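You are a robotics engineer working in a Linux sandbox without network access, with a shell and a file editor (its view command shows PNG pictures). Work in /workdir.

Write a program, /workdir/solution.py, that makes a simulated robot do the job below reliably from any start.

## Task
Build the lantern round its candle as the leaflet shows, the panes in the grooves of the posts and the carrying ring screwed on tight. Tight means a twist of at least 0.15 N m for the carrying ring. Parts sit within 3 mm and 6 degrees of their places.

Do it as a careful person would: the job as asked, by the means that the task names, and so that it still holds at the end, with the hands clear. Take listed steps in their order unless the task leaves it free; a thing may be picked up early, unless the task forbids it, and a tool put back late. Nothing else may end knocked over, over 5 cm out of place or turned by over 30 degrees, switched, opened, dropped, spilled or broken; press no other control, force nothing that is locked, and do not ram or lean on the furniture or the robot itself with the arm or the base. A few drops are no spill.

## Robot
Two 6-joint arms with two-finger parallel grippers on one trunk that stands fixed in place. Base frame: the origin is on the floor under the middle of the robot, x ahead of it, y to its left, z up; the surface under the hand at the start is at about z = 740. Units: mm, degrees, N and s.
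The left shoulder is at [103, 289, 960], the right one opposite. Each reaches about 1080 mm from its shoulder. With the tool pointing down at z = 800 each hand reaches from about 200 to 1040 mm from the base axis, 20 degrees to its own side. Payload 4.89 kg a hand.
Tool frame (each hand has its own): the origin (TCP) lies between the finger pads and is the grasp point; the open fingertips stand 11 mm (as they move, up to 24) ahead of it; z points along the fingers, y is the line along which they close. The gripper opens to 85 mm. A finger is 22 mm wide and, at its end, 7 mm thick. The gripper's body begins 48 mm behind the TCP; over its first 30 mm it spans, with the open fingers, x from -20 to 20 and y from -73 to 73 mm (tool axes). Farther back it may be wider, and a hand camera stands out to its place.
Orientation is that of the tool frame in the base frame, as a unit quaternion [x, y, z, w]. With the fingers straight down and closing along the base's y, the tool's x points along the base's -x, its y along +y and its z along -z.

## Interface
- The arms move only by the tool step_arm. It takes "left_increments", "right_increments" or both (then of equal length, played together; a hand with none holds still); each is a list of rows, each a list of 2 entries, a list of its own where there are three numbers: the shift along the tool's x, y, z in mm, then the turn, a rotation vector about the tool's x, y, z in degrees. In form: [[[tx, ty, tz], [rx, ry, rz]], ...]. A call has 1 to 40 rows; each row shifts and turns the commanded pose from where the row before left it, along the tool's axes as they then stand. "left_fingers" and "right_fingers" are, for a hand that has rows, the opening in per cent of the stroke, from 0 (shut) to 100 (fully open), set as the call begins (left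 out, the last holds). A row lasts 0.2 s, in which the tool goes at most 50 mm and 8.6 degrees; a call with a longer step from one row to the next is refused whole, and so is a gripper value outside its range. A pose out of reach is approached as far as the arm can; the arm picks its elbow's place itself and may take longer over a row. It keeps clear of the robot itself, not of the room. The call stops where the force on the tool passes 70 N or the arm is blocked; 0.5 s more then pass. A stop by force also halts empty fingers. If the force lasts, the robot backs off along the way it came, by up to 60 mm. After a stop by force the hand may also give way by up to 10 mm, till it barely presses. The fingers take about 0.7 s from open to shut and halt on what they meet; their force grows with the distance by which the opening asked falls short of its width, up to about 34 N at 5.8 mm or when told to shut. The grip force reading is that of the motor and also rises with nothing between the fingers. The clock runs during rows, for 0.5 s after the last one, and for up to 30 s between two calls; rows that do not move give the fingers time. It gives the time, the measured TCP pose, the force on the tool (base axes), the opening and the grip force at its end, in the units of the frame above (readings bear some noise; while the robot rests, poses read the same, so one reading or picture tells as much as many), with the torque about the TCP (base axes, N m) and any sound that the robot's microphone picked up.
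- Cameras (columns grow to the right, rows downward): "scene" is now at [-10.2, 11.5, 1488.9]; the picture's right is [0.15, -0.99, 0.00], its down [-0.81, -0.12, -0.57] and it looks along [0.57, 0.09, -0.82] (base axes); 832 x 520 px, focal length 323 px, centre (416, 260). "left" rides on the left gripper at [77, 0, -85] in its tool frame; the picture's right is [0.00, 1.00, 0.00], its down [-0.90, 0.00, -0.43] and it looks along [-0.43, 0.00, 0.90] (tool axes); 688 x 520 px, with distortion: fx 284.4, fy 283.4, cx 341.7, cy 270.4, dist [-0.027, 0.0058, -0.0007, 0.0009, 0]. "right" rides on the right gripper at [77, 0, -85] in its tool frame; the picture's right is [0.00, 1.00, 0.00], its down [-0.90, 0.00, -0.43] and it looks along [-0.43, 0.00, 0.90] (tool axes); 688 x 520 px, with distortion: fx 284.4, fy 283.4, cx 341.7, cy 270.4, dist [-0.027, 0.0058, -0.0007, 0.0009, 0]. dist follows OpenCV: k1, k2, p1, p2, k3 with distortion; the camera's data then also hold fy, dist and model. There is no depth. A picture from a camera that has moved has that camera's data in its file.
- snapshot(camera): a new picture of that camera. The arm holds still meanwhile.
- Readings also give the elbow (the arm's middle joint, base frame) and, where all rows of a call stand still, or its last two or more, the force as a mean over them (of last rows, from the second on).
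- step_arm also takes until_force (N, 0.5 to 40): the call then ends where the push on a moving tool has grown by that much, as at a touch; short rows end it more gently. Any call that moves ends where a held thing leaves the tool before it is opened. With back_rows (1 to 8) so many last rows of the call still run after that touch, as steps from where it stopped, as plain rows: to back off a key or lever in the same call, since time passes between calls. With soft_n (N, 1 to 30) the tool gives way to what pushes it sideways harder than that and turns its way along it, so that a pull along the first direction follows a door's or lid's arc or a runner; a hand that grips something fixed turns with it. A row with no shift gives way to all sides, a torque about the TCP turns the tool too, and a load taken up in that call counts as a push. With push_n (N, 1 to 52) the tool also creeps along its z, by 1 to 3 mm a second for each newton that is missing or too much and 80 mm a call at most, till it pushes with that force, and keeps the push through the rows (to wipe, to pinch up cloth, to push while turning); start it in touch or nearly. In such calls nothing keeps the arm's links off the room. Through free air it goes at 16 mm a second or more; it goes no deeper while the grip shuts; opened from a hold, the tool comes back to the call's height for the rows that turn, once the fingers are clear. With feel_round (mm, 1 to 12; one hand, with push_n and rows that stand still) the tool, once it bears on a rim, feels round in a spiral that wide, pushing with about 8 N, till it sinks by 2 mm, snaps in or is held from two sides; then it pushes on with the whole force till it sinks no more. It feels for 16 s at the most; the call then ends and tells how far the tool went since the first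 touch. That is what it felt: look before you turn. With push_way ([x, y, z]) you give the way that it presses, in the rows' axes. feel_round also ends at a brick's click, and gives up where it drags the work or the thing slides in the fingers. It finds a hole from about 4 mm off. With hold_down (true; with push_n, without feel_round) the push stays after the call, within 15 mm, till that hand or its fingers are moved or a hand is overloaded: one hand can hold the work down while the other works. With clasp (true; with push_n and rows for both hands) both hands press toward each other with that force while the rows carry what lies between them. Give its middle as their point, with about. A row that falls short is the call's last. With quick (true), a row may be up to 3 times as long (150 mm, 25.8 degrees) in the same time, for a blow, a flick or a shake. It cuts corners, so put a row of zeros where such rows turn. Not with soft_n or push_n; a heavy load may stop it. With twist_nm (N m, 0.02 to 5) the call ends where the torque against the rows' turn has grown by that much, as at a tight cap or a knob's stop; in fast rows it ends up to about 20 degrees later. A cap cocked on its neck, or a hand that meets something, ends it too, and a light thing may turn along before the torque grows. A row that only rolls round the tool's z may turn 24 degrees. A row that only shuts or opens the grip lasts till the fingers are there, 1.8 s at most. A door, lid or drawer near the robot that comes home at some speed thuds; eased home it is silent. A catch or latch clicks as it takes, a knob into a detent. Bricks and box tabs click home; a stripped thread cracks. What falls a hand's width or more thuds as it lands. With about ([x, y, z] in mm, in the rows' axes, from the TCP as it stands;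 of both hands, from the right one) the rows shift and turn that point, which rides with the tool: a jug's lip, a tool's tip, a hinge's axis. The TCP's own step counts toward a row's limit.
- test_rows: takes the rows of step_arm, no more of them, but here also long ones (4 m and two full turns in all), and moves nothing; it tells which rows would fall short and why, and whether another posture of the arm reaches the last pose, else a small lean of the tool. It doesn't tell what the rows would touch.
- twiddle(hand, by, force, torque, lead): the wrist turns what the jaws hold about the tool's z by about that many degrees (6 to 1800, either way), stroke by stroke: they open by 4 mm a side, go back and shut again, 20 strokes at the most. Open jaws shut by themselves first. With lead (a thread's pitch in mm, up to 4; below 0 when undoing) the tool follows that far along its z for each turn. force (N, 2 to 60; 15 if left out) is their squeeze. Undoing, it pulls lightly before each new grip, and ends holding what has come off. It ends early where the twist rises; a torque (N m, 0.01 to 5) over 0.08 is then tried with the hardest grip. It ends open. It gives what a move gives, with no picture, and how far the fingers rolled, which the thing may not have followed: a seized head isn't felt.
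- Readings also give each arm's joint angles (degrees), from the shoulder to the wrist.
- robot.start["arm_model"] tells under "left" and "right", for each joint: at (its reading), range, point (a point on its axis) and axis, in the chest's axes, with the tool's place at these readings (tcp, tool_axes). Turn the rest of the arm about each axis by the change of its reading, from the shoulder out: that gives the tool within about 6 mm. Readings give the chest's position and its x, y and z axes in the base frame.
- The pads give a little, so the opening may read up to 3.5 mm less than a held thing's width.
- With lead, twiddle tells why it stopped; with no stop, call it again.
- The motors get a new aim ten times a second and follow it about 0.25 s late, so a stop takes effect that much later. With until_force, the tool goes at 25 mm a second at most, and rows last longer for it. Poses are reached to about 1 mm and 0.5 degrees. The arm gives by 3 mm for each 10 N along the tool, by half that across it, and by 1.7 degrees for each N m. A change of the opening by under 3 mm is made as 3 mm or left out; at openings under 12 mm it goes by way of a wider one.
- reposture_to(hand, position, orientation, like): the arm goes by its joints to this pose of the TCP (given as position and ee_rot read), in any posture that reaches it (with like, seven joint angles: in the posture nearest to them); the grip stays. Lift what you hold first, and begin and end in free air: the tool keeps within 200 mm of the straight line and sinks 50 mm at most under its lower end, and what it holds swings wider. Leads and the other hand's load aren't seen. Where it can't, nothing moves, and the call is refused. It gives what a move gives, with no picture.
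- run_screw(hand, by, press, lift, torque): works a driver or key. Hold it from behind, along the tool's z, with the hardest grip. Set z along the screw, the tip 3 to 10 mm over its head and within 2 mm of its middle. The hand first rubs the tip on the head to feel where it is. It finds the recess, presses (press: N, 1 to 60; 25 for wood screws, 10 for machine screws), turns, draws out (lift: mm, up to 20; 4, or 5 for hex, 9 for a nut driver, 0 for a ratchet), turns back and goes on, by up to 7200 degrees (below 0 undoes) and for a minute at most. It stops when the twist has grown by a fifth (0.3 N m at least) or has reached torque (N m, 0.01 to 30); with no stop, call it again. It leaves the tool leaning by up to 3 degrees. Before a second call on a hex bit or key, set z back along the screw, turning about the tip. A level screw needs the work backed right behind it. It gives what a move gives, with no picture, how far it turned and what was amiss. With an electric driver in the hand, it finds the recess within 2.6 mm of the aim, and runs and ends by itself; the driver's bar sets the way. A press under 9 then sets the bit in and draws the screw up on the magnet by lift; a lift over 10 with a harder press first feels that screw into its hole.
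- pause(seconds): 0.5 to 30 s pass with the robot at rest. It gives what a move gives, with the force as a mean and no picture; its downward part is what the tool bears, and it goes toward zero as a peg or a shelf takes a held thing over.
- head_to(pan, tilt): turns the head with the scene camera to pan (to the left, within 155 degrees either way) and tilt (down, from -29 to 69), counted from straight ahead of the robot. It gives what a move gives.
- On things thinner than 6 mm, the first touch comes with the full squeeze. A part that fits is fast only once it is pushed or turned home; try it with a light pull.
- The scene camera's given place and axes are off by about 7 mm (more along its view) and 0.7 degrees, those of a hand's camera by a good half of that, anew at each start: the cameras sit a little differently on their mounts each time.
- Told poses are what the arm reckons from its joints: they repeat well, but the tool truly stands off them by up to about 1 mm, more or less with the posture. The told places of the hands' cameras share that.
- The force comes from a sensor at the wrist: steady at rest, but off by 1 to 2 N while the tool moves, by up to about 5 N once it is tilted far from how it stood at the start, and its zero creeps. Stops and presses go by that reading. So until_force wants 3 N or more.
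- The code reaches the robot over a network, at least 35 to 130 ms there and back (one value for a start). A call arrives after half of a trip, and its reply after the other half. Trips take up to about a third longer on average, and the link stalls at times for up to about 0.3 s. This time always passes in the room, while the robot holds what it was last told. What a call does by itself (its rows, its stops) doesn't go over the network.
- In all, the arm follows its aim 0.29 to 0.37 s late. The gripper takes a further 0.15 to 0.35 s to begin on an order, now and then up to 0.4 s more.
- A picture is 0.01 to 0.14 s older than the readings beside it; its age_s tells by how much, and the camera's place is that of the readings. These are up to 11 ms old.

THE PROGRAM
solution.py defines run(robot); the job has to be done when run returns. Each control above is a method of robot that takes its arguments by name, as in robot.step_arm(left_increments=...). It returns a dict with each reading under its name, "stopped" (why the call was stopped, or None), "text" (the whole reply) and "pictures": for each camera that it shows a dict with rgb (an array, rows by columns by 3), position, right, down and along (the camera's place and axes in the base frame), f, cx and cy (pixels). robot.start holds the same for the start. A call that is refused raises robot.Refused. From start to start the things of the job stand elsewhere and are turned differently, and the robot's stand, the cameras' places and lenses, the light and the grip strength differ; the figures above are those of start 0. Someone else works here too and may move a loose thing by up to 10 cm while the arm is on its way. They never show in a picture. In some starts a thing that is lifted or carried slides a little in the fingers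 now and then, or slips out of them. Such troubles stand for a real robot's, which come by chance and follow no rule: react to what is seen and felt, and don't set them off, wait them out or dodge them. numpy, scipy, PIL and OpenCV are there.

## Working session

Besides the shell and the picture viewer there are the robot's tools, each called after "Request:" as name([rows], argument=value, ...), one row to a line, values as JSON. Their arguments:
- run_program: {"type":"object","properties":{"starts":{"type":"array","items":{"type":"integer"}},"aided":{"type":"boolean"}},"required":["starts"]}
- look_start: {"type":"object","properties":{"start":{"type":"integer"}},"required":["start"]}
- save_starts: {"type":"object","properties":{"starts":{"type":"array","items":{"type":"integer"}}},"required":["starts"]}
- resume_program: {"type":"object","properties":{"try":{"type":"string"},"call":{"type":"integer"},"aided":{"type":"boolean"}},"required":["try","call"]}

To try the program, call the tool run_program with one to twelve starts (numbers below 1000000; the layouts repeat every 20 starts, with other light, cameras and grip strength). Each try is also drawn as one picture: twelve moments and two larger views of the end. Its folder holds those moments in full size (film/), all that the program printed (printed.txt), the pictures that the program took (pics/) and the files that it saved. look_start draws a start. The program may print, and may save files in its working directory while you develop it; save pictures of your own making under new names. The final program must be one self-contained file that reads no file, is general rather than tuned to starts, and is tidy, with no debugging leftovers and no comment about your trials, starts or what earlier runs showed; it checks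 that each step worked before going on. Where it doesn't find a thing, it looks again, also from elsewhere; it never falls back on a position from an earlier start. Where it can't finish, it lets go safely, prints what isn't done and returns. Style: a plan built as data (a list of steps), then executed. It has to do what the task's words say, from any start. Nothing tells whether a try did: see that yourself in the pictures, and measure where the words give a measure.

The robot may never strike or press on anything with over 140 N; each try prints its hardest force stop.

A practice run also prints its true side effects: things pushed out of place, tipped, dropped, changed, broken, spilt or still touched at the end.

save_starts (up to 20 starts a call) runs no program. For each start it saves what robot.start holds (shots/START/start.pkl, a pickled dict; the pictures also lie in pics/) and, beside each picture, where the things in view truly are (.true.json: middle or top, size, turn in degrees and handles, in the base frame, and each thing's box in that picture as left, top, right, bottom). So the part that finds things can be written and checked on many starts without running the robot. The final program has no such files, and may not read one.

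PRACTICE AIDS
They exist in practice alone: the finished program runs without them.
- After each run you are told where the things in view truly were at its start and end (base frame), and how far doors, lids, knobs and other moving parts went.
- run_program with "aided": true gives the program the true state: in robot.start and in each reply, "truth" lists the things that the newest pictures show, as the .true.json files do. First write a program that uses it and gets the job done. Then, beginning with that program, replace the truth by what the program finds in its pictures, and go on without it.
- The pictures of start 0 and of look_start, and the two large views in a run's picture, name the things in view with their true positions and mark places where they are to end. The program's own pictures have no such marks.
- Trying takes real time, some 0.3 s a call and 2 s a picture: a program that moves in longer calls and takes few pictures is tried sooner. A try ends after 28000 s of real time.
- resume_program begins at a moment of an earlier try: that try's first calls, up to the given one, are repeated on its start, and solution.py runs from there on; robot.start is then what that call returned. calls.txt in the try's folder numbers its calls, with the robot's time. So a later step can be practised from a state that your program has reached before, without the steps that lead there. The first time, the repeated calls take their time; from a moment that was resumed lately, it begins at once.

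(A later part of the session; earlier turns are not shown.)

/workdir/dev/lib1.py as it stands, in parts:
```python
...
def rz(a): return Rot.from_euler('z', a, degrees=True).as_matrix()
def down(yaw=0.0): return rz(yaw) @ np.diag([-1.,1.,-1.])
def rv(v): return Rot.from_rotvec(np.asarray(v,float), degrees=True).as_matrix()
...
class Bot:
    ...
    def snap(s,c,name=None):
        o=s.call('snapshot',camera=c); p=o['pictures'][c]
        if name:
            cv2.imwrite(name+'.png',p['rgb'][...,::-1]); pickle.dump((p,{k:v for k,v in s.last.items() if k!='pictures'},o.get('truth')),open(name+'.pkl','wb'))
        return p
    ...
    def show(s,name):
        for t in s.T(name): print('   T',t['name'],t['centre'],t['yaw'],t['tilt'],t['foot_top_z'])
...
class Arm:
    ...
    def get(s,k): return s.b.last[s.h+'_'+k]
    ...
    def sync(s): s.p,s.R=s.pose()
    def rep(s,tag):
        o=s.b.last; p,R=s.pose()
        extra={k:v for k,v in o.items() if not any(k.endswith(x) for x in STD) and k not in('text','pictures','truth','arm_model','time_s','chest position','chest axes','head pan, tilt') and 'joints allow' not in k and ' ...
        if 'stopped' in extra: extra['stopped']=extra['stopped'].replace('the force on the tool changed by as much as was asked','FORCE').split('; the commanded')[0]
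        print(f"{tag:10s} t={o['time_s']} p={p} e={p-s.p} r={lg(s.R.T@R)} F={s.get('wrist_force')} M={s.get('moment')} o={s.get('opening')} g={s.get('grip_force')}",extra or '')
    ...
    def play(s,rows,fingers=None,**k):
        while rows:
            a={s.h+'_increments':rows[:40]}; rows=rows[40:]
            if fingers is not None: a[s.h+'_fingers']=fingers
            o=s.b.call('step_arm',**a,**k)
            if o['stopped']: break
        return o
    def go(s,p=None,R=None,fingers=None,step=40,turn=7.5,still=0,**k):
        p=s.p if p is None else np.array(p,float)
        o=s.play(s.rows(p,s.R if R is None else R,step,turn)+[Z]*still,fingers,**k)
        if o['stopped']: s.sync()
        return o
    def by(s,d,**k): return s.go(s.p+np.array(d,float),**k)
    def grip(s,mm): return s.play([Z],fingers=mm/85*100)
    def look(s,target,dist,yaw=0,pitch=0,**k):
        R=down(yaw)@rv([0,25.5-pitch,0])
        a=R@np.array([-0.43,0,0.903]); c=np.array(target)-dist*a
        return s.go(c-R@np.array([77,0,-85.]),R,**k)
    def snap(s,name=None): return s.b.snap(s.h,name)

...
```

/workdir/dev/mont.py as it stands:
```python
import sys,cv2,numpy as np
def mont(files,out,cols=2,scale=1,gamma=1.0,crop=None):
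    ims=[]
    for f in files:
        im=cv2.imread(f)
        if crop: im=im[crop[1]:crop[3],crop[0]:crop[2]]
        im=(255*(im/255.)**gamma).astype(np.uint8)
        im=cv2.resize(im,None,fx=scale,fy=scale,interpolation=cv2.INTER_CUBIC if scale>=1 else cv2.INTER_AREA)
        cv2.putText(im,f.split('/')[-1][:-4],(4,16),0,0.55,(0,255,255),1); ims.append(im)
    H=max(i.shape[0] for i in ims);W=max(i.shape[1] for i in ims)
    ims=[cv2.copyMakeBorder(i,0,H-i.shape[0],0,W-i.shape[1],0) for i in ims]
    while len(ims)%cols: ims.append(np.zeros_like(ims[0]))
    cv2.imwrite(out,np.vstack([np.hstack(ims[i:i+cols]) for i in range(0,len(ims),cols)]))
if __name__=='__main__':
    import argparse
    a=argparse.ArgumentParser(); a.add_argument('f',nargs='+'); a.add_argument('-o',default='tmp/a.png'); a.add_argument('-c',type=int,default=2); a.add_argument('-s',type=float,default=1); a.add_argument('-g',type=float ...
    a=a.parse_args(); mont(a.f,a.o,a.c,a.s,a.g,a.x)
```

Request:
resume_program(try="008_start1", call=38, aided=true)

```text
start 1: the program ran to its end; ended at 238 s after 75 calls; force stops 0; side effects: lantern roof is still touched; picture: runs/010_start1/film.png
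truly, at the start (base frame, mm): battery candle middle [424.0, 113.0, 784.0], turned 165.0 degrees; corner post middle [417.0, 347.0, 838.0], turned -110.0 degrees; corner post middle [401.0, 302.0, 838.0], turned -110.0 degrees; corner post middle [384.0, 257.0, 838.0], turned -110.0 degrees; corner post middle [368.0, 211.0, 838.0], turned -110.0 degrees; framed pane middle [559.0, 340.0, 818.0], turned -8.0 degrees; framed pane middle [553.0, 302.0, 818.0], turned -8.0 degrees; framed pane middle [546.0, 253.0, 818.0], turned -8.0 degrees; framed pane middle [541.0, 215.0, 818.0], turned -8.0 degrees; lantern roof middle [523.0, -196.0, 778.0], turned 163.0 degrees; vent hood middle [374.0, -108.0, 745.0], turned -171.0 degrees; carrying ring middle [378.0, -261.0, 748.0], turned 125.0 degrees; lantern base middle [540.0, 50.0, 757.0], turned -90.0 degrees; pane holder middle [550.0, 278.0, 752.0], turned -98.0 degrees; leaflet middle [810.0, -168.0, 873.0], turned -98.0 degrees; post holder middle [393.0, 279.0, 754.0], turned -110.0 degrees
truly, at the end (base frame, mm): battery candle middle [540.0, 51.0, 811.0], turned 165.0 degrees; corner post middle [490.0, 100.0, 836.0], turned 0.0 degrees; corner post middle [590.0, 100.0, 836.0], turned 0.0 degrees; corner post middle [490.0, -1.0, 836.0], turned 0.0 degrees; corner post middle [590.0, 0.0, 836.0], turned 0.0 degrees; framed pane middle [590.0, 50.0, 836.0], turned -90.0 degrees; framed pane middle [540.0, 100.0, 836.0], turned 0.0 degrees; framed pane middle [490.0, 49.0, 836.0], turned -90.0 degrees; framed pane middle [539.0, 0.0, 836.0], turned 0.0 degrees; lantern roof middle [539.0, 50.0, 963.0], turned 179.0 degrees; vent hood middle [374.0, -108.0, 745.0], turned -171.0 degrees; carrying ring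 middle [378.0, -261.0, 748.0], turned 125.0 degrees; lantern base middle [540.0, 50.0, 757.0], turned -90.0 degrees; pane holder middle [550.0, 278.0, 752.0], turned -98.0 degrees; post holder middle [393.0, 279.0, 754.0], turned -110.0 degrees; leaflet middle [810.0, -168.0, 873.0], turned -98.0 degrees
 FORCE'}
enter      t=123.9 p=[ 539.7   -1.1 1030.2] e=[-0.3 -1.1  0.2] r=[-0.34  0.11  0.34] F=[-0.3, 0.3, -0.2] M=[-0.04, -0.08, 0.02] o=4.1 g=17.3 
down       t=130.2 p=[540.   -0.8 901.2] e=[0. 0. 0.] r=[0. 0. 0.] F=[-0.4, 0.4, 1.0] M=[-0.06, -0.11, 0.01] o=4.1 g=17.8 {'stopped': 'stopped in row 27 (left hand): FORCE'}
enter      t=148.4 p=[ 589.5   50.2 1029.8] e=[-0.5  0.2 -0.2] r=[ 0.    0.   -0.08] F=[-0.2, 0.0, -0.4] M=[0.01, -0.03, 0.03] o=4.1 g=17.7 
down       t=154.6 p=[589.9  50.5 900.6] e=[0. 0. 0.] r=[0. 0. 0.] F=[0.0, 0.6, 1.4] M=[-0.08, -0.02, 0.03] o=4.1 g=17.7 {'stopped': 'stopped in row 27 (left hand): FORCE'}
enter      t=173.2 p=[ 490.4   50.4 1029.9] e=[ 0.4  0.4 -0.1] r=[ 0.08 -0.24 -0.32] F=[-0.3, 0.4, 0.0] M=[-0.04, -0.04, 0.02] o=4.1 g=18.0 
down       t=179.6 p=[489.8  49.9 900.3] e=[0. 0. 0.] r=[0. 0. 0.] F=[-0.4, -0.5, 0.8] M=[0.04, -0.11, 0.01] o=4.1 g=17.6 {'stopped': 'stopped in row 27 (left hand): FORCE'}
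enter      t=197.2 p=[ 540.3   99.3 1030.2] e=[ 0.3 -0.7  0.2] r=[-0.34  0.    0.23] F=[-0.5, 0.5, 0.0] M=[-0.09, -0.08, 0.02] o=4.1 g=17.9 
down       t=203.4 p=[540.6  99.8 901.7] e=[0. 0. 0.] r=[0. 0. 0.] F=[-0.6, 0.4, 1.2] M=[-0.1, -0.14, 0.05] o=4.1 g=17.8 {'stopped': 'stopped in row 27 (left hand): FORCE'}
   T framed pane [590.0, 50.0, 836.0] -90.0 0 [766.0, 905.0]
   T framed pane [540.0, 100.0, 836.0] 0.0 0 [766.0, 905.0]
   T framed pane [490.0, 49.0, 836.0] -90.0 0 [766.0, 905.0]
   T framed pane [539.0, 0.0, 836.0] 0.0 0 [766.0, 905.0]
   T corner post [490.0, 100.0, 836.0] 0.0 0 [754.0, 918.0]
   T corner post [590.0, 100.0, 836.0] 0.0 0 [754.0, 918.0]
   T corner post [490.0, -1.0, 836.0] 0.0 0 [754.0, 918.0]
   T corner post [590.0, 0.0, 836.0] 0.0 0 [754.0, 918.0]
pre        t=215.4 p=[ 523.2 -196.1  806.4] e=[ 0.2 -0.1 -0.1] r=[ 0.02  0.11 -0.2 ] F=[0.5, -0.5, -0.4] M=[0.08, 0.07, 0.05] o=51.2 g=0.0 
grip       t=217.4 p=[ 522.8 -196.1  806.3] e=[-0.2 -0.1 -0.2] r=[ 0.02  0.11 -0.2 ] F=[0.2, 0.2, -0.2] M=[-0.12, 0.16, -0.04] o=34.0 g=21.2 
lift       t=219.2 p=[ 522.8 -196.3  826.6] e=[-0.2 -0.3  0.1] r=[ 0.02  0.11 -0.2 ] F=[0.8, -0.3, -3.7] M=[0.03, 0.11, 0.02] o=34.0 g=20.8 
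   T lantern roof [523.0, -196.0, 799.0] 163.0 0 [760.0, 837.0]
   T lantern roof [500.0, -38.0, 1132.0] -91.0 49 [1056.0, 1207.0]
over       t=235.5 p=[539.2  50.3 991.3] e=[-0.8  0.3 -0.7] r=[ 0.   -0.11  0.  ] F=[0.3, -0.8, -2.6] M=[0.11, 0.04, 0.03] o=34.0 g=20.9 
   T lantern roof [539.0, 50.0, 963.0] 179.0 2 [923.0, 1004.0]
```

```bash
cd /workdir; R=runs/010_start1; head -5 $R/printed.txt | cut -c1-220; tail -1 $R/calls.txt; python3 dev/mont.py $R/{r0,under,r2,r3}.png -g 0.6 -c 2 -s 1.2
```

```text
probe(1.5, 0) t=85.7 p=[591.1 100.  883. ] e=[0. 0. 0.] r=[0. 0. 0.] F=[-0.8, 0.5, 1.0] M=[-0.08, -0.15, 0.02] o=16.0 g=21.3 {'stopped': 'stopped in row 12 (left hand): FORCE'}
over       t=102.6 p=[490.8 100.2 899.7] e=[ 0.8  0.2 -0.3] r=[ 0.11 -0.11 -0.34] F=[-0.3, 1.0, -0.9] M=[-0.14, -0.06, 0.02] o=16.0 g=20.5 
probe(0, 0) t=107.7 p=[490.5 100.  883.1] e=[0. 0. 0.] r=[0. 0. 0.] F=[-0.7, 0.4, 1.0] M=[-0.1, -0.16, 0.03] o=16.0 g=20.4 {'stopped': 'stopped in row 12 (left hand): FORCE'}
enter      t=123.9 p=[ 539.7   -1.1 1030.2] e=[-0.3 -1.1  0.2] r=[-0.34  0.11  0.34] F=[-0.3, 0.3, -0.2] M=[-0.04, -0.08, 0.02] o=4.1 g=17.3 
down       t=130.2 p=[540.   -0.8 901.2] e=[0. 0. 0.] r=[0. 0. 0.] F=[-0.4, 0.4, 1.0] M=[-0.06, -0.11, 0.01] o=4.1 g=17.8 {'stopped': 'stopped in row 27 (left hand): FORCE'}
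113 238.1 s snapshot
```

View /workdir/tmp/a.png

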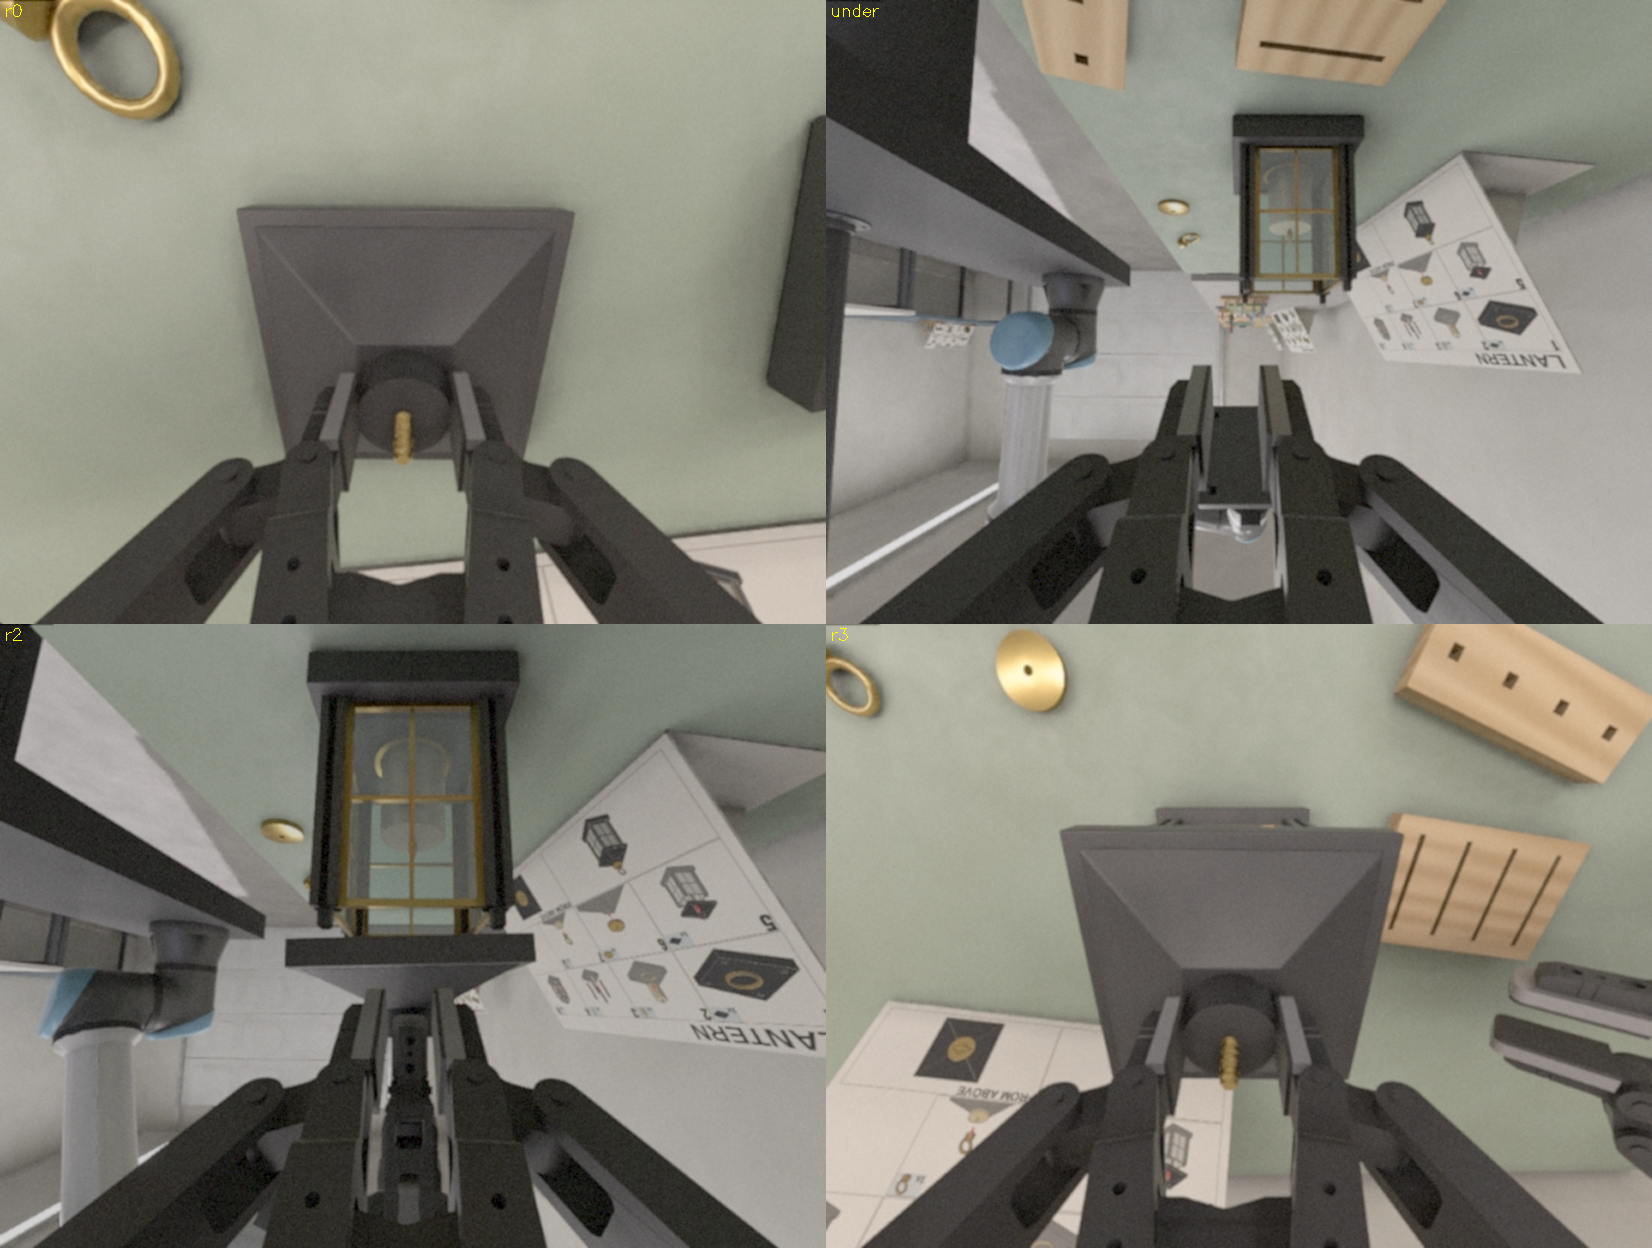

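```bash
cd /workdir; cat > dev/e9.py <<'EOF'
def run(robot):
    b=Bot(robot); L,R=b.L,b.R
    B=np.array([540,50.])
    R.go([*B,992],down(0))
    R.go([*B,968],until_force=8,step=1.5); R.rep('down'); L.snap('a'); b.show('lantern roof')
    R.grip(55); R.by([0,0,60]); L.snap('b'); b.show('lantern roof');b.show('corner post')
    c=np.array([374,-108.])
    R.go([*c,1030]); R.go([*c,790],down(45),fingers=85); R.go([*c,762.5],step=10); R.grip(0); R.rep('grip'); R.snap('h0')
    R.go([*c,1015]); R.go([*B,1015],down(0)); R.go([*B,1008],still=2); L.snap('h1'); R.snap('h2'); b.show('vent hood')
    R.go([*B,984],until_force=5,step=1.5); R.rep('down'); L.snap('h3'); b.show('vent hood')
    R.grip(70); R.by([0,0,50]); L.snap('h4'); b.show('vent hood'); b.show('lantern roof')
    c=np.array([378,-261,748.]); R.go([*c[:2],1040]); b.show('carrying ring')
    for i,(y,p) in enumerate([(35,0),(35,40),(-55,40),(-10,55)]):
        R.look(c,150,yaw=y,pitch=p,still=3,fingers=100); R.snap(f'ring{i}')
    R.go([*c[:2],850],down(35))
EOF
cat dev/lib1.py dev/e9.py > solution.py
```

```text
(no output)
```

Request:
resume_program(try="010_start1", call=113, aided=true)

```text
start 1: the program ran to its end; ended at 284 s after 31 calls; force stops 0; side effects: none; picture: runs/011_start1/film.png
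truly, at the start (base frame, mm): battery candle middle [424.0, 113.0, 784.0], turned 165.0 degrees; corner post middle [417.0, 347.0, 838.0], turned -110.0 degrees; corner post middle [401.0, 302.0, 838.0], turned -110.0 degrees; corner post middle [384.0, 257.0, 838.0], turned -110.0 degrees; corner post middle [368.0, 211.0, 838.0], turned -110.0 degrees; framed pane middle [559.0, 340.0, 818.0], turned -8.0 degrees; framed pane middle [553.0, 302.0, 818.0], turned -8.0 degrees; framed pane middle [546.0, 253.0, 818.0], turned -8.0 degrees; framed pane middle [541.0, 215.0, 818.0], turned -8.0 degrees; lantern roof middle [523.0, -196.0, 778.0], turned 163.0 degrees; vent hood middle [374.0, -108.0, 745.0], turned -171.0 degrees; carrying ring middle [378.0, -261.0, 748.0], turned 125.0 degrees; lantern base middle [540.0, 50.0, 757.0], turned -90.0 degrees; pane holder middle [550.0, 278.0, 752.0], turned -98.0 degrees; leaflet middle [810.0, -168.0, 873.0], turned -98.0 degrees; post holder middle [393.0, 279.0, 754.0], turned -110.0 degrees
truly, at the end (base frame, mm): battery candle middle [540.0, 51.0, 811.0], turned 165.0 degrees; corner post middle [490.0, 100.0, 837.0], turned 0.0 degrees; corner post middle [590.0, 100.0, 836.0], turned 0.0 degrees; corner post middle [490.0, -1.0, 836.0], turned 0.0 degrees; corner post middle [590.0, 0.0, 836.0], turned 0.0 degrees; framed pane middle [590.0, 50.0, 836.0], turned -90.0 degrees; framed pane middle [540.0, 100.0, 836.0], turned 0.0 degrees; framed pane middle [490.0, 49.0, 836.0], turned -90.0 degrees; framed pane middle [539.0, 0.0, 836.0], turned 0.0 degrees; lantern roof middle [540.0, 50.0, 945.0], turned 180.0 degrees; vent hood middle [541.0, 50.0, 970.0], turned 144.0 degrees; carrying ring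 middle [378.0, -261.0, 748.0], turned 125.0 degrees; pane holder middle [550.0, 278.0, 752.0], turned -98.0 degrees; lantern base middle [540.0, 50.0, 757.0], turned -90.0 degrees; post holder middle [393.0, 279.0, 754.0], turned -110.0 degrees; leaflet middle [810.0, -168.0, 873.0], turned -98.0 degrees
down       t=243.2 p=[540.6  49.6 973.1] e=[0. 0. 0.] r=[0. 0. 0.] F=[0.2, -0.5, -2.6] M=[0.07, 0.05, 0.05] o=34.0 g=20.9 {'stopped': 'stopped in row 16 (right hand): FORCE'}
   T lantern roof [541.0, 50.0, 945.0] 179.0 0 [907.0, 984.0]
   T lantern roof [540.0, 50.0, 945.0] 180.0 0 [907.0, 984.0]
   T corner post [490.0, 100.0, 837.0] 0.0 0 [754.0, 919.0]
   T corner post [590.0, 100.0, 836.0] 0.0 0 [754.0, 919.0]
   T corner post [490.0, -1.0, 837.0] 0.0 0 [754.0, 919.0]
   T corner post [590.0, 0.0, 836.0] 0.0 0 [754.0, 919.0]
grip       t=253.9 p=[ 372.5 -108.5  762.8] e=[-1.5 -0.5  0.3] r=[0.17 0.19 0.08] F=[0.0, -0.1, -0.3] M=[-0.01, -0.01, 0.02] o=51.7 g=20.8 
   T vent hood [541.0, 50.0, 990.0] 144.0 0 [985.0, 996.0]
down       t=264.1 p=[540.   50.  987.4] e=[0. 0. 0.] r=[0. 0. 0.] F=[0.0, 0.3, 0.0] M=[-0.06, 0.01, 0.03] o=51.7 g=21.0 {'stopped': 'stopped in row 16 (right hand): FORCE'}
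   T vent hood [541.0, 50.0, 970.0] 144.0 0 [964.0, 976.0]
   T vent hood [541.0, 50.0, 970.0] 144.0 0 [965.0, 976.0]
   T lantern roof [540.0, 50.0, 945.0] 180.0 0 [907.0, 984.0]
   T carrying ring [378.0, -261.0, 748.0] 125.0 102 [731.0, 764.0]
```

```bash
cd /workdir; R=runs/011_start1; tail -1 $R/calls.txt; python3 dev/mont.py $R/{b,h0,h1,h2,h4,ring0,ring1,ring2,ring3}.png -g 0.7 -c 3 -s 2 -x 200 150 480 400
```

```text
144 283.9 s step_arm
```

View /workdir/tmp/a.png

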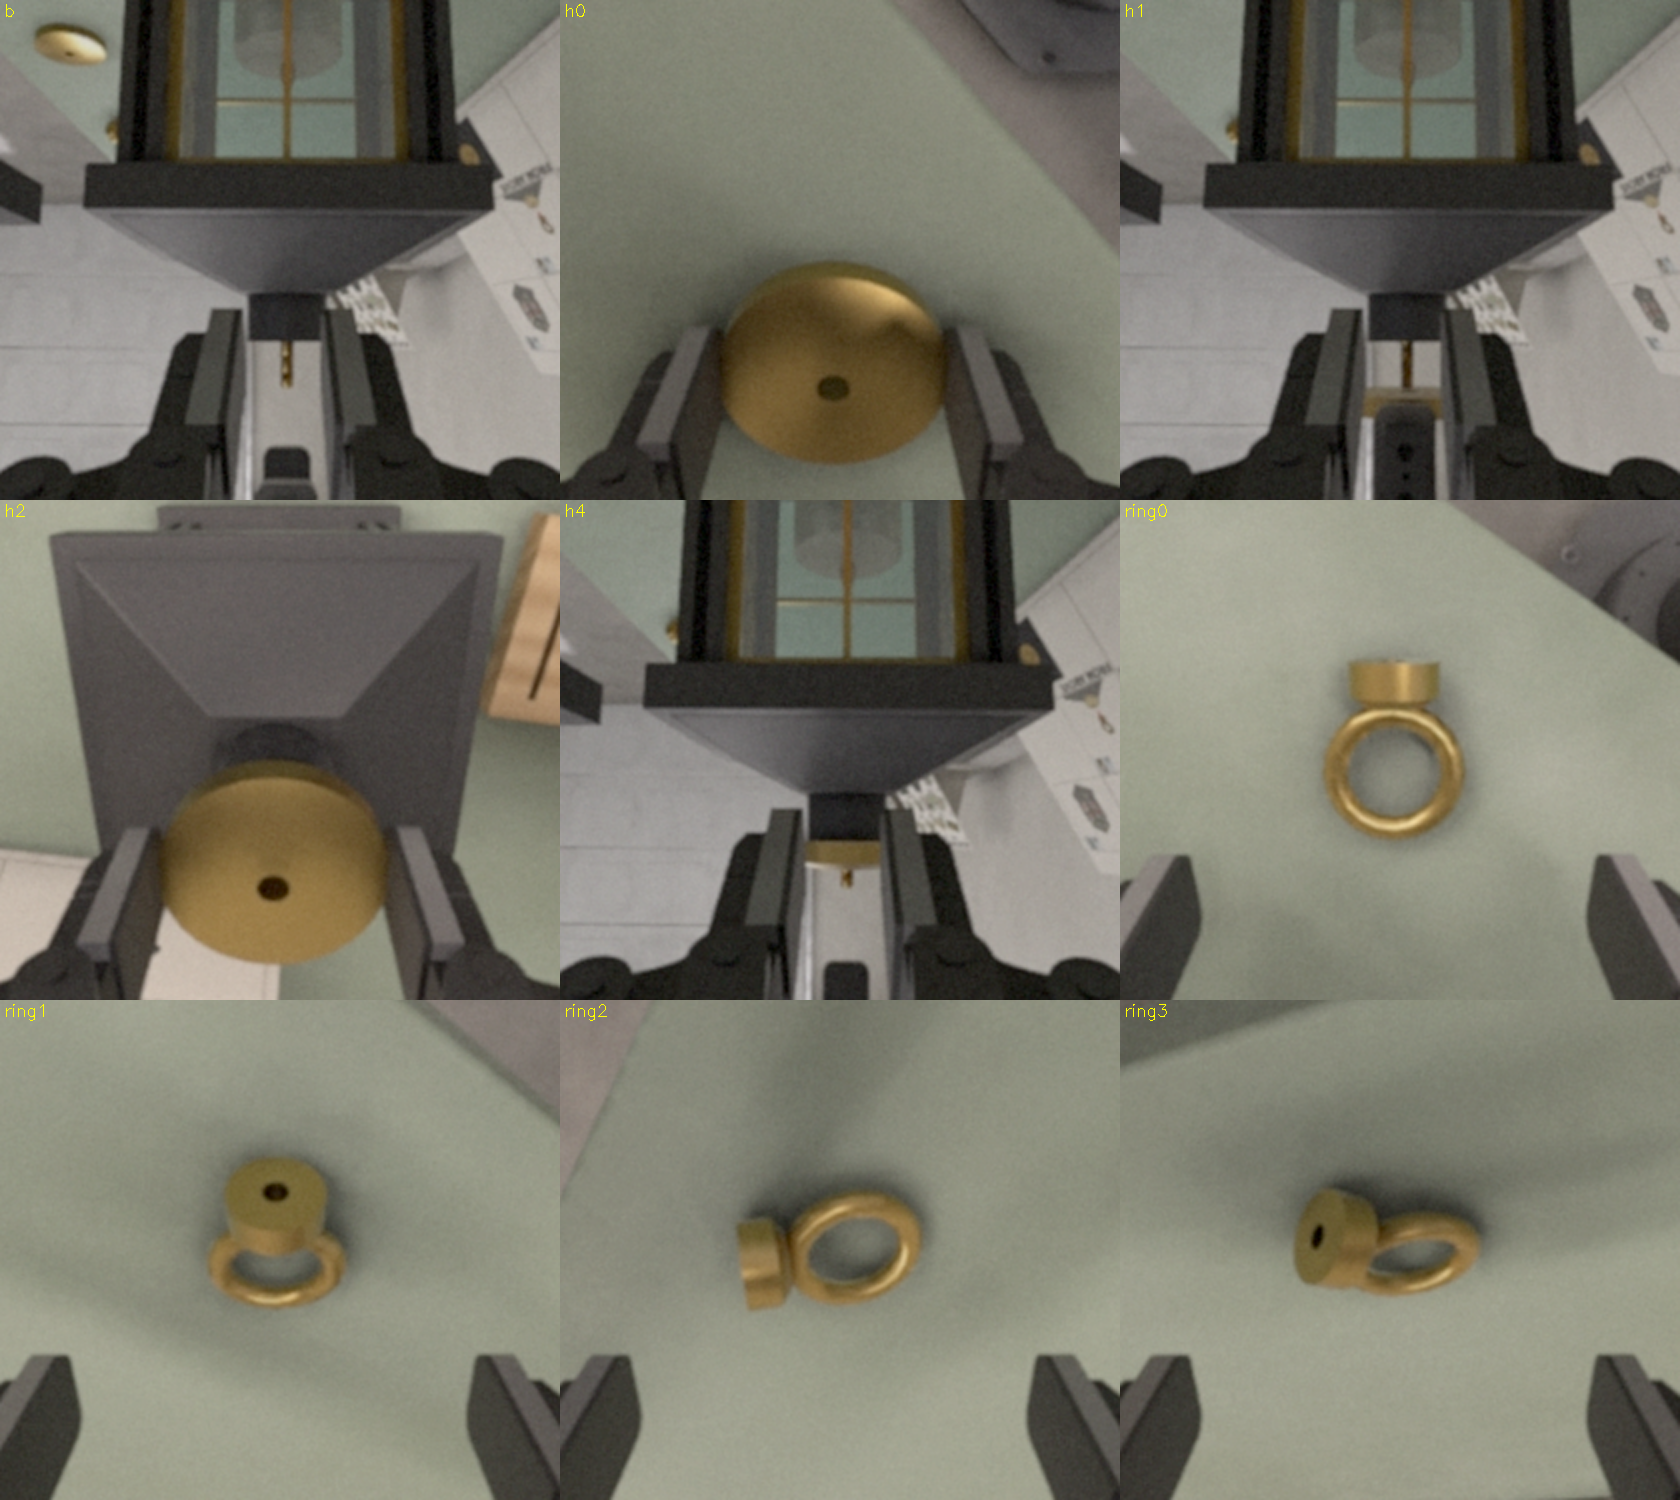

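```bash
cd /workdir; cat > dev/e10.py <<'EOF'
def run(robot):
    b=Bot(robot); L,R=b.L,b.R
    B=np.array([540,50.])
    a=rz(35)@[np.cos(np.radians(12)),0,-np.sin(np.radians(12))]
    eye=np.array([378,-261,748.])+3.5*a; eye[2]=746.8
    th=35
    G=down(215)@rv([0,-th,0]); print('z',G[:,2],'x',G[:,0])
    G=down(215)@rv([0,th,0]) if G[:,2]@a>0 else G
    print('z',G[:,2],'x',G[:,0])
    G=down(-145)@rv([0,th,0]) if G[:,2]@a>0 else G
    print(robot.test_rows(right_increments=[[[0,0,0],[0,0,-180]]])['text'])
    print(R.get('joint angles'))
EOF
python3 -c "
import sys; sys.path.insert(0,'dev')
from lib1 import *
print(down(0)@rv([0,35,0]))"
cat > dev/e10.py <<'EOF'
def run(robot):
    b=Bot(robot); L,R=b.L,b.R
    B=np.array([540,50.])
    a=rz(35)@[np.cos(np.radians(12)),0,-np.sin(np.radians(12))]
    eye=np.array([378,-261,748.])+3.5*a; eye[2]=746.8
    th=55
    G=down(35)@rv([0,th,0]); print('z',G[:,2],'x',G[:,0])
    th=35
    G=down(35)@rv([0,th,0])
    off=np.array([-6.3,0,22.7-4.3])
    low=np.array([11,0,22.7]); print('low corner', G@low, G@(low*[-1,1,1]))
    off[0]*=-1 if (G@low)[2]<(G@(low*[-1,1,1]))[2] else 1
    g=eye-G@off
    R.go(g+[0,0,60],G,fingers=60); R.go(g+[0,0,8]); R.go(g-[0,0,6],until_force=4,step=1); R.rep('touch'); print(g)
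    R.go(g+[0,0,.5]); R.grip(0); R.rep('grip'); R.snap('a')
    R.by([0,0,70]); R.rep('lift'); R.snap('b'); b.show('carrying ring')
    G2=down(60)@rv([0,th-102,0]); e2=np.array([400,-200,740+28.5]); g2=e2-G2@off
    R.go(g2+[0,0,50],G2,still=2); R.snap('c'); b.show('carrying ring')
    R.go(g2+[0,0,6]); R.go(g2-[0,0,6],until_force=4,step=1); R.rep('stand'); print(g2)
    R.grip(55); R.go(R.p-G2[:,2]*40); R.snap('d'); b.show('carrying ring')
    for i,(y,p) in enumerate([(60,30),(-30,40),(15,50)]):
        R.look(e2,160,yaw=y,pitch=p,still=3,fingers=100); R.snap(f'ring{i}')
    R.go([*e2[:2],850],down(-30)); b.show('carrying ring')
EOF
cat dev/lib1.py dev/e10.py > solution.py
```

```text
[[-0.82  0.   -0.57]
 [ 0.    1.    0.  ]
 [ 0.57  0.   -0.82]]
```

Request:
resume_program(try="011_start1", call=144, aided=true)

```text
start 1: the program ran to its end; ended at 316 s after 22 calls; force stops 0; side effects: none; picture: runs/012_start1/film.png
truly, at the start (base frame, mm): battery candle middle [424.0, 113.0, 784.0], turned 165.0 degrees; corner post middle [417.0, 347.0, 838.0], turned -110.0 degrees; corner post middle [401.0, 302.0, 838.0], turned -110.0 degrees; corner post middle [384.0, 257.0, 838.0], turned -110.0 degrees; corner post middle [368.0, 211.0, 838.0], turned -110.0 degrees; framed pane middle [559.0, 340.0, 818.0], turned -8.0 degrees; framed pane middle [553.0, 302.0, 818.0], turned -8.0 degrees; framed pane middle [546.0, 253.0, 818.0], turned -8.0 degrees; framed pane middle [541.0, 215.0, 818.0], turned -8.0 degrees; lantern roof middle [523.0, -196.0, 778.0], turned 163.0 degrees; vent hood middle [374.0, -108.0, 745.0], turned -171.0 degrees; carrying ring middle [378.0, -261.0, 748.0], turned 125.0 degrees; lantern base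 middle [540.0, 50.0, 757.0], turned -90.0 degrees; pane holder middle [550.0, 278.0, 752.0], turned -98.0 degrees; leaflet middle [810.0, -168.0, 873.0], turned -98.0 degrees; post holder middle [393.0, 279.0, 754.0], turned -110.0 degrees
truly, at the end (base frame, mm): battery candle middle [540.0, 51.0, 811.0], turned 165.0 degrees; corner post middle [490.0, 100.0, 837.0], turned 0.0 degrees; corner post middle [590.0, 100.0, 836.0], turned 0.0 degrees; corner post middle [490.0, -1.0, 836.0], turned 0.0 degrees; corner post middle [590.0, 0.0, 836.0], turned 0.0 degrees; framed pane middle [590.0, 50.0, 836.0], turned -90.0 degrees; framed pane middle [540.0, 100.0, 836.0], turned 0.0 degrees; framed pane middle [490.0, 49.0, 836.0], turned -90.0 degrees; framed pane middle [539.0, 0.0, 836.0], turned 0.0 degrees; lantern roof middle [540.0, 50.0, 945.0], turned 180.0 degrees; vent hood middle [541.0, 50.0, 970.0], turned 144.0 degrees; carrying ring middle [341.0, -246.0, 748.0], turned 112.0 degrees; pane holder middle [550.0, 278.0, 752.0], turned -98.0 degrees; lantern base middle [540.0, 50.0, 757.0], turned -90.0 degrees; post holder middle [393.0, 279.0, 754.0], turned -110.0 degrees; leaflet middle [810.0, -168.0, 873.0], turned -98.0 degrees
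z [-0.67 -0.47 -0.57] x [-0.47 -0.33  0.82]
low corner [-18.05 -12.64 -12.29] [ -3.28  -2.3  -24.9 ]
touch      t=290.1 p=[ 385.7 -256.4  763.4] e=[0. 0. 0.] r=[0. 0. 0.] F=[-0.3, -0.9, -1.2] M=[0.03, 0.09, -0.04] o=51.2 g=0.1 {'stopped': 'stopped in row 13 (right hand): FORCE'}
[ 385.22 -255.94  765.49]
grip       t=292.4 p=[ 385.7 -255.4  765.8] e=[ 0.48  0.54 -0.19] r=[ 0.03 -0.1   0.01] F=[0.0, -0.5, -2.3] M=[-0.03, 0.13, -0.03] o=37.2 g=20.7 
lift       t=293.8 p=[ 385.  -255.6  835.5] e=[-0.22  0.34 -0.49] r=[ 0.03 -0.1   0.01] F=[-0.3, -0.4, -3.3] M=[-0.05, 0.13, 0.0] o=37.2 g=20.8 
   T carrying ring [378.0, -261.0, 818.0] 125.0 102 [801.0, 834.0]
   T carrying ring [396.0, -218.0, 810.0] 143.0 35 [781.0, 839.0]
stand      t=301.0 p=[ 388.2 -230.5  824. ] e=[ -2.1  -13.7   60.11] r=[ 2.72 34.21  9.16] F=[0.3, -0.4, 0.8] M=[-0.04, 0.06, 0.03] o=37.2 g=20.5 
[ 390.3  -216.8   769.89]
   T carrying ring [341.0, -246.0, 748.0] 112.0 102 [731.0, 764.0]
   T carrying ring [341.0, -246.0, 748.0] 112.0 102 [731.0, 764.0]
```

```bash
cd /workdir; cat > dev/e10.py <<'EOF'
def run(robot):
    b=Bot(robot); L,R=b.L,b.R
    B=np.array([540,50.])
    a=rz(35)@[np.cos(np.radians(12)),0,-np.sin(np.radians(12))]
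    eye=np.array([378,-261,748.])+3.5*a; eye[2]=746.8
    th=-35
    G=down(215)@rv([0,th,0])
    off=np.array([6.3,0,22.7-4.3])
    g=eye-G@off
    R.go(R.p,down(-50)); R.go(g+[0,0,60],G,fingers=60); R.go(g+[0,0,8]); R.go(g-[0,0,6],until_force=4,step=1); R.rep('touch'); print(g)
    R.go(g+[0,0,-.5]); R.grip(0); R.rep('grip'); R.snap('a')
    R.by([0,0,70]); R.rep('lift'); R.snap('b'); b.show('carrying ring')
    G2=down(0)@rv([0,th+102,0]); e2=np.array([350,-200,740+28.5]); g2=e2-G2@off
    R.go(g2+[0,0,70],down(-60)@rv([0,20,0]))
    R.go(g2+[0,0,50],G2,still=2); R.snap('c'); R.rep('over'); b.show('carrying ring')
    R.go(g2+[0,0,6]); R.go(g2-[0,0,6],until_force=4,step=1); R.rep('stand'); print(g2)
    R.grip(55); R.go(R.p-G2[:,2]*40); R.snap('d'); b.show('carrying ring')
    R.go(R.p+[0,0,60],down(0))
    for i,(y,p) in enumerate([(90,30),(45,40),(0,30)]):
        R.look(e2,160,yaw=y,pitch=p,still=3,fingers=100); R.snap(f'ring{i}')
    R.go([*e2[:2],850],down(90)); b.show('carrying ring')
EOF
cat dev/lib1.py dev/e10.py > solution.py
```

```text
(no output)
```

Request:
resume_program(try="011_start1", call=144, aided=true)

```text
start 1: the program ran to its end; ended at 328 s after 25 calls; force stops 0; side effects: none; picture: runs/013_start1/film.png
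truly, at the start (base frame, mm): battery candle middle [424.0, 113.0, 784.0], turned 165.0 degrees; corner post middle [417.0, 347.0, 838.0], turned -110.0 degrees; corner post middle [401.0, 302.0, 838.0], turned -110.0 degrees; corner post middle [384.0, 257.0, 838.0], turned -110.0 degrees; corner post middle [368.0, 211.0, 838.0], turned -110.0 degrees; framed pane middle [559.0, 340.0, 818.0], turned -8.0 degrees; framed pane middle [553.0, 302.0, 818.0], turned -8.0 degrees; framed pane middle [546.0, 253.0, 818.0], turned -8.0 degrees; framed pane middle [541.0, 215.0, 818.0], turned -8.0 degrees; lantern roof middle [523.0, -196.0, 778.0], turned 163.0 degrees; vent hood middle [374.0, -108.0, 745.0], turned -171.0 degrees; carrying ring middle [378.0, -261.0, 748.0], turned 125.0 degrees; lantern base middle [540.0, 50.0, 757.0], turned -90.0 degrees; pane holder middle [550.0, 278.0, 752.0], turned -98.0 degrees; leaflet middle [810.0, -168.0, 873.0], turned -98.0 degrees; post holder middle [393.0, 279.0, 754.0], turned -110.0 degrees
truly, at the end (base frame, mm): battery candle middle [540.0, 51.0, 811.0], turned 165.0 degrees; corner post middle [490.0, 100.0, 837.0], turned 0.0 degrees; corner post middle [590.0, 100.0, 836.0], turned 0.0 degrees; corner post middle [490.0, -1.0, 836.0], turned 0.0 degrees; corner post middle [590.0, 0.0, 836.0], turned 0.0 degrees; framed pane middle [590.0, 50.0, 836.0], turned -90.0 degrees; framed pane middle [540.0, 100.0, 836.0], turned 0.0 degrees; framed pane middle [490.0, 49.0, 836.0], turned -90.0 degrees; framed pane middle [539.0, 0.0, 836.0], turned 0.0 degrees; lantern roof middle [540.0, 50.0, 945.0], turned 180.0 degrees; vent hood middle [541.0, 50.0, 970.0], turned 144.0 degrees; carrying ring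 middle [351.0, -200.0, 765.0], turned -91.0 degrees; pane holder middle [550.0, 278.0, 752.0], turned -98.0 degrees; lantern base middle [540.0, 50.0, 757.0], turned -90.0 degrees; post holder middle [393.0, 279.0, 754.0], turned -110.0 degrees
touch      t=294.8 p=[ 386.  -256.1  763.3] e=[0. 0. 0.] r=[0. 0. 0.] F=[-0.5, -0.4, -1.5] M=[-0.02, 0.05, 0.02] o=51.2 g=0.0 {'stopped': 'stopped in row 13 (right hand): FORCE'}
[ 385.22 -255.94  765.49]
grip       t=298.0 p=[ 385.2 -256.4  764.9] e=[-0.02 -0.46 -0.09] r=[0. 0. 0.] F=[0.2, -0.8, -1.6] M=[0.02, 0.13, -0.04] o=37.2 g=20.6 
lift       t=299.3 p=[ 384.8 -256.3  835.1] e=[-0.42 -0.36  0.11] r=[ 0.1   0.03 -0.03] F=[0.4, -0.1, -3.2] M=[-0.09, 0.21, -0.02] o=37.2 g=20.4 
   T carrying ring [378.0, -261.0, 818.0] 125.0 102 [801.0, 834.0]
over       t=306.2 p=[ 369.6 -200.   820.1] e=[0.2  0.   0.21] r=[-0.13 -0.    0.19] F=[-0.1, -0.9, -3.0] M=[0.11, 0.28, -0.1] o=37.2 g=20.6 
   T carrying ring [351.0, -200.0, 816.0] -90.0 0 [790.0, 841.0]
stand      t=310.0 p=[ 369.6 -200.1  769.5] e=[0. 0. 0.] r=[0. 0. 0.] F=[-1.5, -1.5, -2.1] M=[0.11, 0.17, -0.15] o=37.2 g=20.1 {'stopped': 'stopped in row 9 (right hand): FORCE'}
[ 369.4  -200.    769.89]
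   T carrying ring [351.0, -200.0, 765.0] -91.0 0 [740.0, 790.0]
   T carrying ring [351.0, -200.0, 765.0] -91.0 0 [740.0, 790.0]
```

```bash
cd /workdir; tail -1 runs/013_start1/calls.txt; cat > dev/e11.py <<'EOF'
def run(robot):
    b=Bot(robot); L,R=b.L,b.R
    B=np.array([540.2,50.])
    c=np.array([350.6,-200.])
    R.go([*c,800],down(89),fingers=30); R.go([*c,779],step=10); R.grip(0); R.rep('grip'); R.snap('a')
    R.go([*c,1040]); R.go([*B,1040],down(150)); R.go([*B,1027],still=2); R.snap('b'); L.snap('bl'); b.show('carrying ring')
    R.go([*B,1015],until_force=3,step=1); R.rep('touch'); L.snap('c'); b.show('carrying ring')
    for i in range(3):
        o=R.play([[[0,0,0.03],[0,0,12]]]*22,twist_nm=0.1,push_n=3); R.sync(); R.rep('turn'); L.snap(); b.show('carrying ring'); b.show('lantern roof')
        break
    o=R.play([[[0,0,-0.5],[0,0,0]]]*4); R.rep('pull'); R.sync(); L.snap('d'); b.show('carrying ring'); b.show('lantern roof')
EOF
cat dev/lib1.py dev/e11.py > solution.py
```

```text
169 328.4 s step_arm
```

Request:
resume_program(try="013_start1", call=169, aided=true)

```text
start 1: the program ran to its end; ended at 350 s after 15 calls; force stops 0; side effects: lantern ring is still touched; picture: runs/014_start1/film.png
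truly, at the start (base frame, mm): battery candle middle [424.0, 113.0, 784.0], turned 165.0 degrees; corner post middle [417.0, 347.0, 838.0], turned -110.0 degrees; corner post middle [401.0, 302.0, 838.0], turned -110.0 degrees; corner post middle [384.0, 257.0, 838.0], turned -110.0 degrees; corner post middle [368.0, 211.0, 838.0], turned -110.0 degrees; framed pane middle [559.0, 340.0, 818.0], turned -8.0 degrees; framed pane middle [553.0, 302.0, 818.0], turned -8.0 degrees; framed pane middle [546.0, 253.0, 818.0], turned -8.0 degrees; framed pane middle [541.0, 215.0, 818.0], turned -8.0 degrees; lantern roof middle [523.0, -196.0, 778.0], turned 163.0 degrees; vent hood middle [374.0, -108.0, 745.0], turned -171.0 degrees; carrying ring middle [378.0, -261.0, 748.0], turned 125.0 degrees; lantern base middle [540.0, 50.0, 757.0], turned -90.0 degrees; pane holder middle [550.0, 278.0, 752.0], turned -98.0 degrees; leaflet middle [810.0, -168.0, 873.0], turned -98.0 degrees; post holder middle [393.0, 279.0, 754.0], turned -110.0 degrees
truly, at the end (base frame, mm): battery candle middle [540.0, 51.0, 811.0], turned 165.0 degrees; corner post middle [489.0, 101.0, 837.0], turned 0.0 degrees; corner post middle [590.0, 100.0, 836.0], turned 0.0 degrees; corner post middle [490.0, 0.0, 837.0], turned 0.0 degrees; corner post middle [590.0, 0.0, 837.0], turned 0.0 degrees; framed pane middle [590.0, 50.0, 836.0], turned -90.0 degrees; framed pane middle [540.0, 100.0, 836.0], turned 0.0 degrees; framed pane middle [490.0, 50.0, 836.0], turned -90.0 degrees; framed pane middle [539.0, 0.0, 836.0], turned 0.0 degrees; lantern roof middle [539.0, 51.0, 945.0], turned 180.0 degrees; vent hood middle [540.0, 51.0, 970.0], turned 144.0 degrees; carrying ring middle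 [539.0, 51.0, 1004.0], turned 66.0 degrees; pane holder middle [550.0, 278.0, 752.0], turned -98.0 degrees; lantern base middle [540.0, 50.0, 757.0], turned -90.0 degrees; post holder middle [393.0, 279.0, 754.0], turned -110.0 degrees; leaflet middle [810.0, -168.0, 873.0], turned -98.0 degrees
grip       t=333.2 p=[ 350.6 -200.1  779.2] e=[ 0.  -0.1  0.2] r=[ 0.33  0.32 -0.19] F=[-0.3, -0.5, -0.3] M=[0.05, -0.03, 0.01] o=6.9 g=21.5 
   T carrying ring [539.0, 51.0, 1013.0] -30.0 0 [988.0, 1039.0]
touch      t=342.8 p=[ 539.6   50.6 1018.8] e=[0. 0. 0.] r=[0. 0. 0.] F=[0.1, -0.5, 0.7] M=[0.07, 0.01, 0.04] o=6.9 g=20.4 {'stopped': 'stopped in row 12 (right hand): FORCE'}
   T carrying ring [539.0, 51.0, 1005.0] -30.0 0 [980.0, 1030.0]
turn       t=348.1 p=[ 539.7   50.4 1017.9] e=[0. 0. 0.] r=[0. 0. 0.] F=[0.1, -0.4, 2.5] M=[0.04, -0.01, 0.03] o=6.9 g=21.1 
   T carrying ring [540.0, 50.0, 1004.0] 66.0 0 [979.0, 1029.0]
   T lantern roof [540.0, 50.0, 945.0] 180.0 0 [907.0, 984.0]
pull       t=349.7 p=[ 539.5   51.2 1017.8] e=[-0.2  0.8 -0.1] r=[ 0.1   0.06 -0.  ] F=[0.0, -1.5, -2.9] M=[0.13, -0.02, 0.04] o=6.9 g=20.7 
   T carrying ring [539.0, 51.0, 1004.0] 66.0 0 [979.0, 1029.0]
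   T lantern roof [539.0, 51.0, 945.0] 180.0 0 [906.0, 984.0]
```

```bash
cd /workdir; tail -1 runs/014_start1/calls.txt; cat > dev/e12.py <<'EOF'
def run(robot):
    b=Bot(robot); L,R=b.L,b.R
    for i in range(9):
        R.grip(48); R.go(R=R.R@rv([0,0,-90]),turn=22); R.go(R=R.R@rv([0,0,-90]),turn=22); R.grip(0); R.rep('grip')
        a0=R.get('joint angles')[6]
        o=R.go(R.p+[0,0,-.5],R.R@rv([0,0,179.9]),turn=9,twist_nm=0.08); R.rep('turn'); print(R.get('joint angles')[6]-a0)
        if o['stopped']: break
    L.snap(); b.show('carrying ring'); b.show('lantern roof'); b.show('vent hood')
    for i in range(8):
        o=R.go(R.p,R.R@rv([0,0,3]),turn=1.5,still=2); R.rep('more'); print(R.get('joint angles')[6]-a0)
        if abs(R.get('moment')[2])>0.3: break
    L.snap('a'); b.show('carrying ring'); b.show('lantern roof'); b.show('lantern base'); b.show('corner post')
    R.grip(48); R.by([0,0,80]); L.snap('b')
EOF
cat dev/lib1.py dev/e12.py > solution.py
```

```text
184 349.8 s snapshot
```

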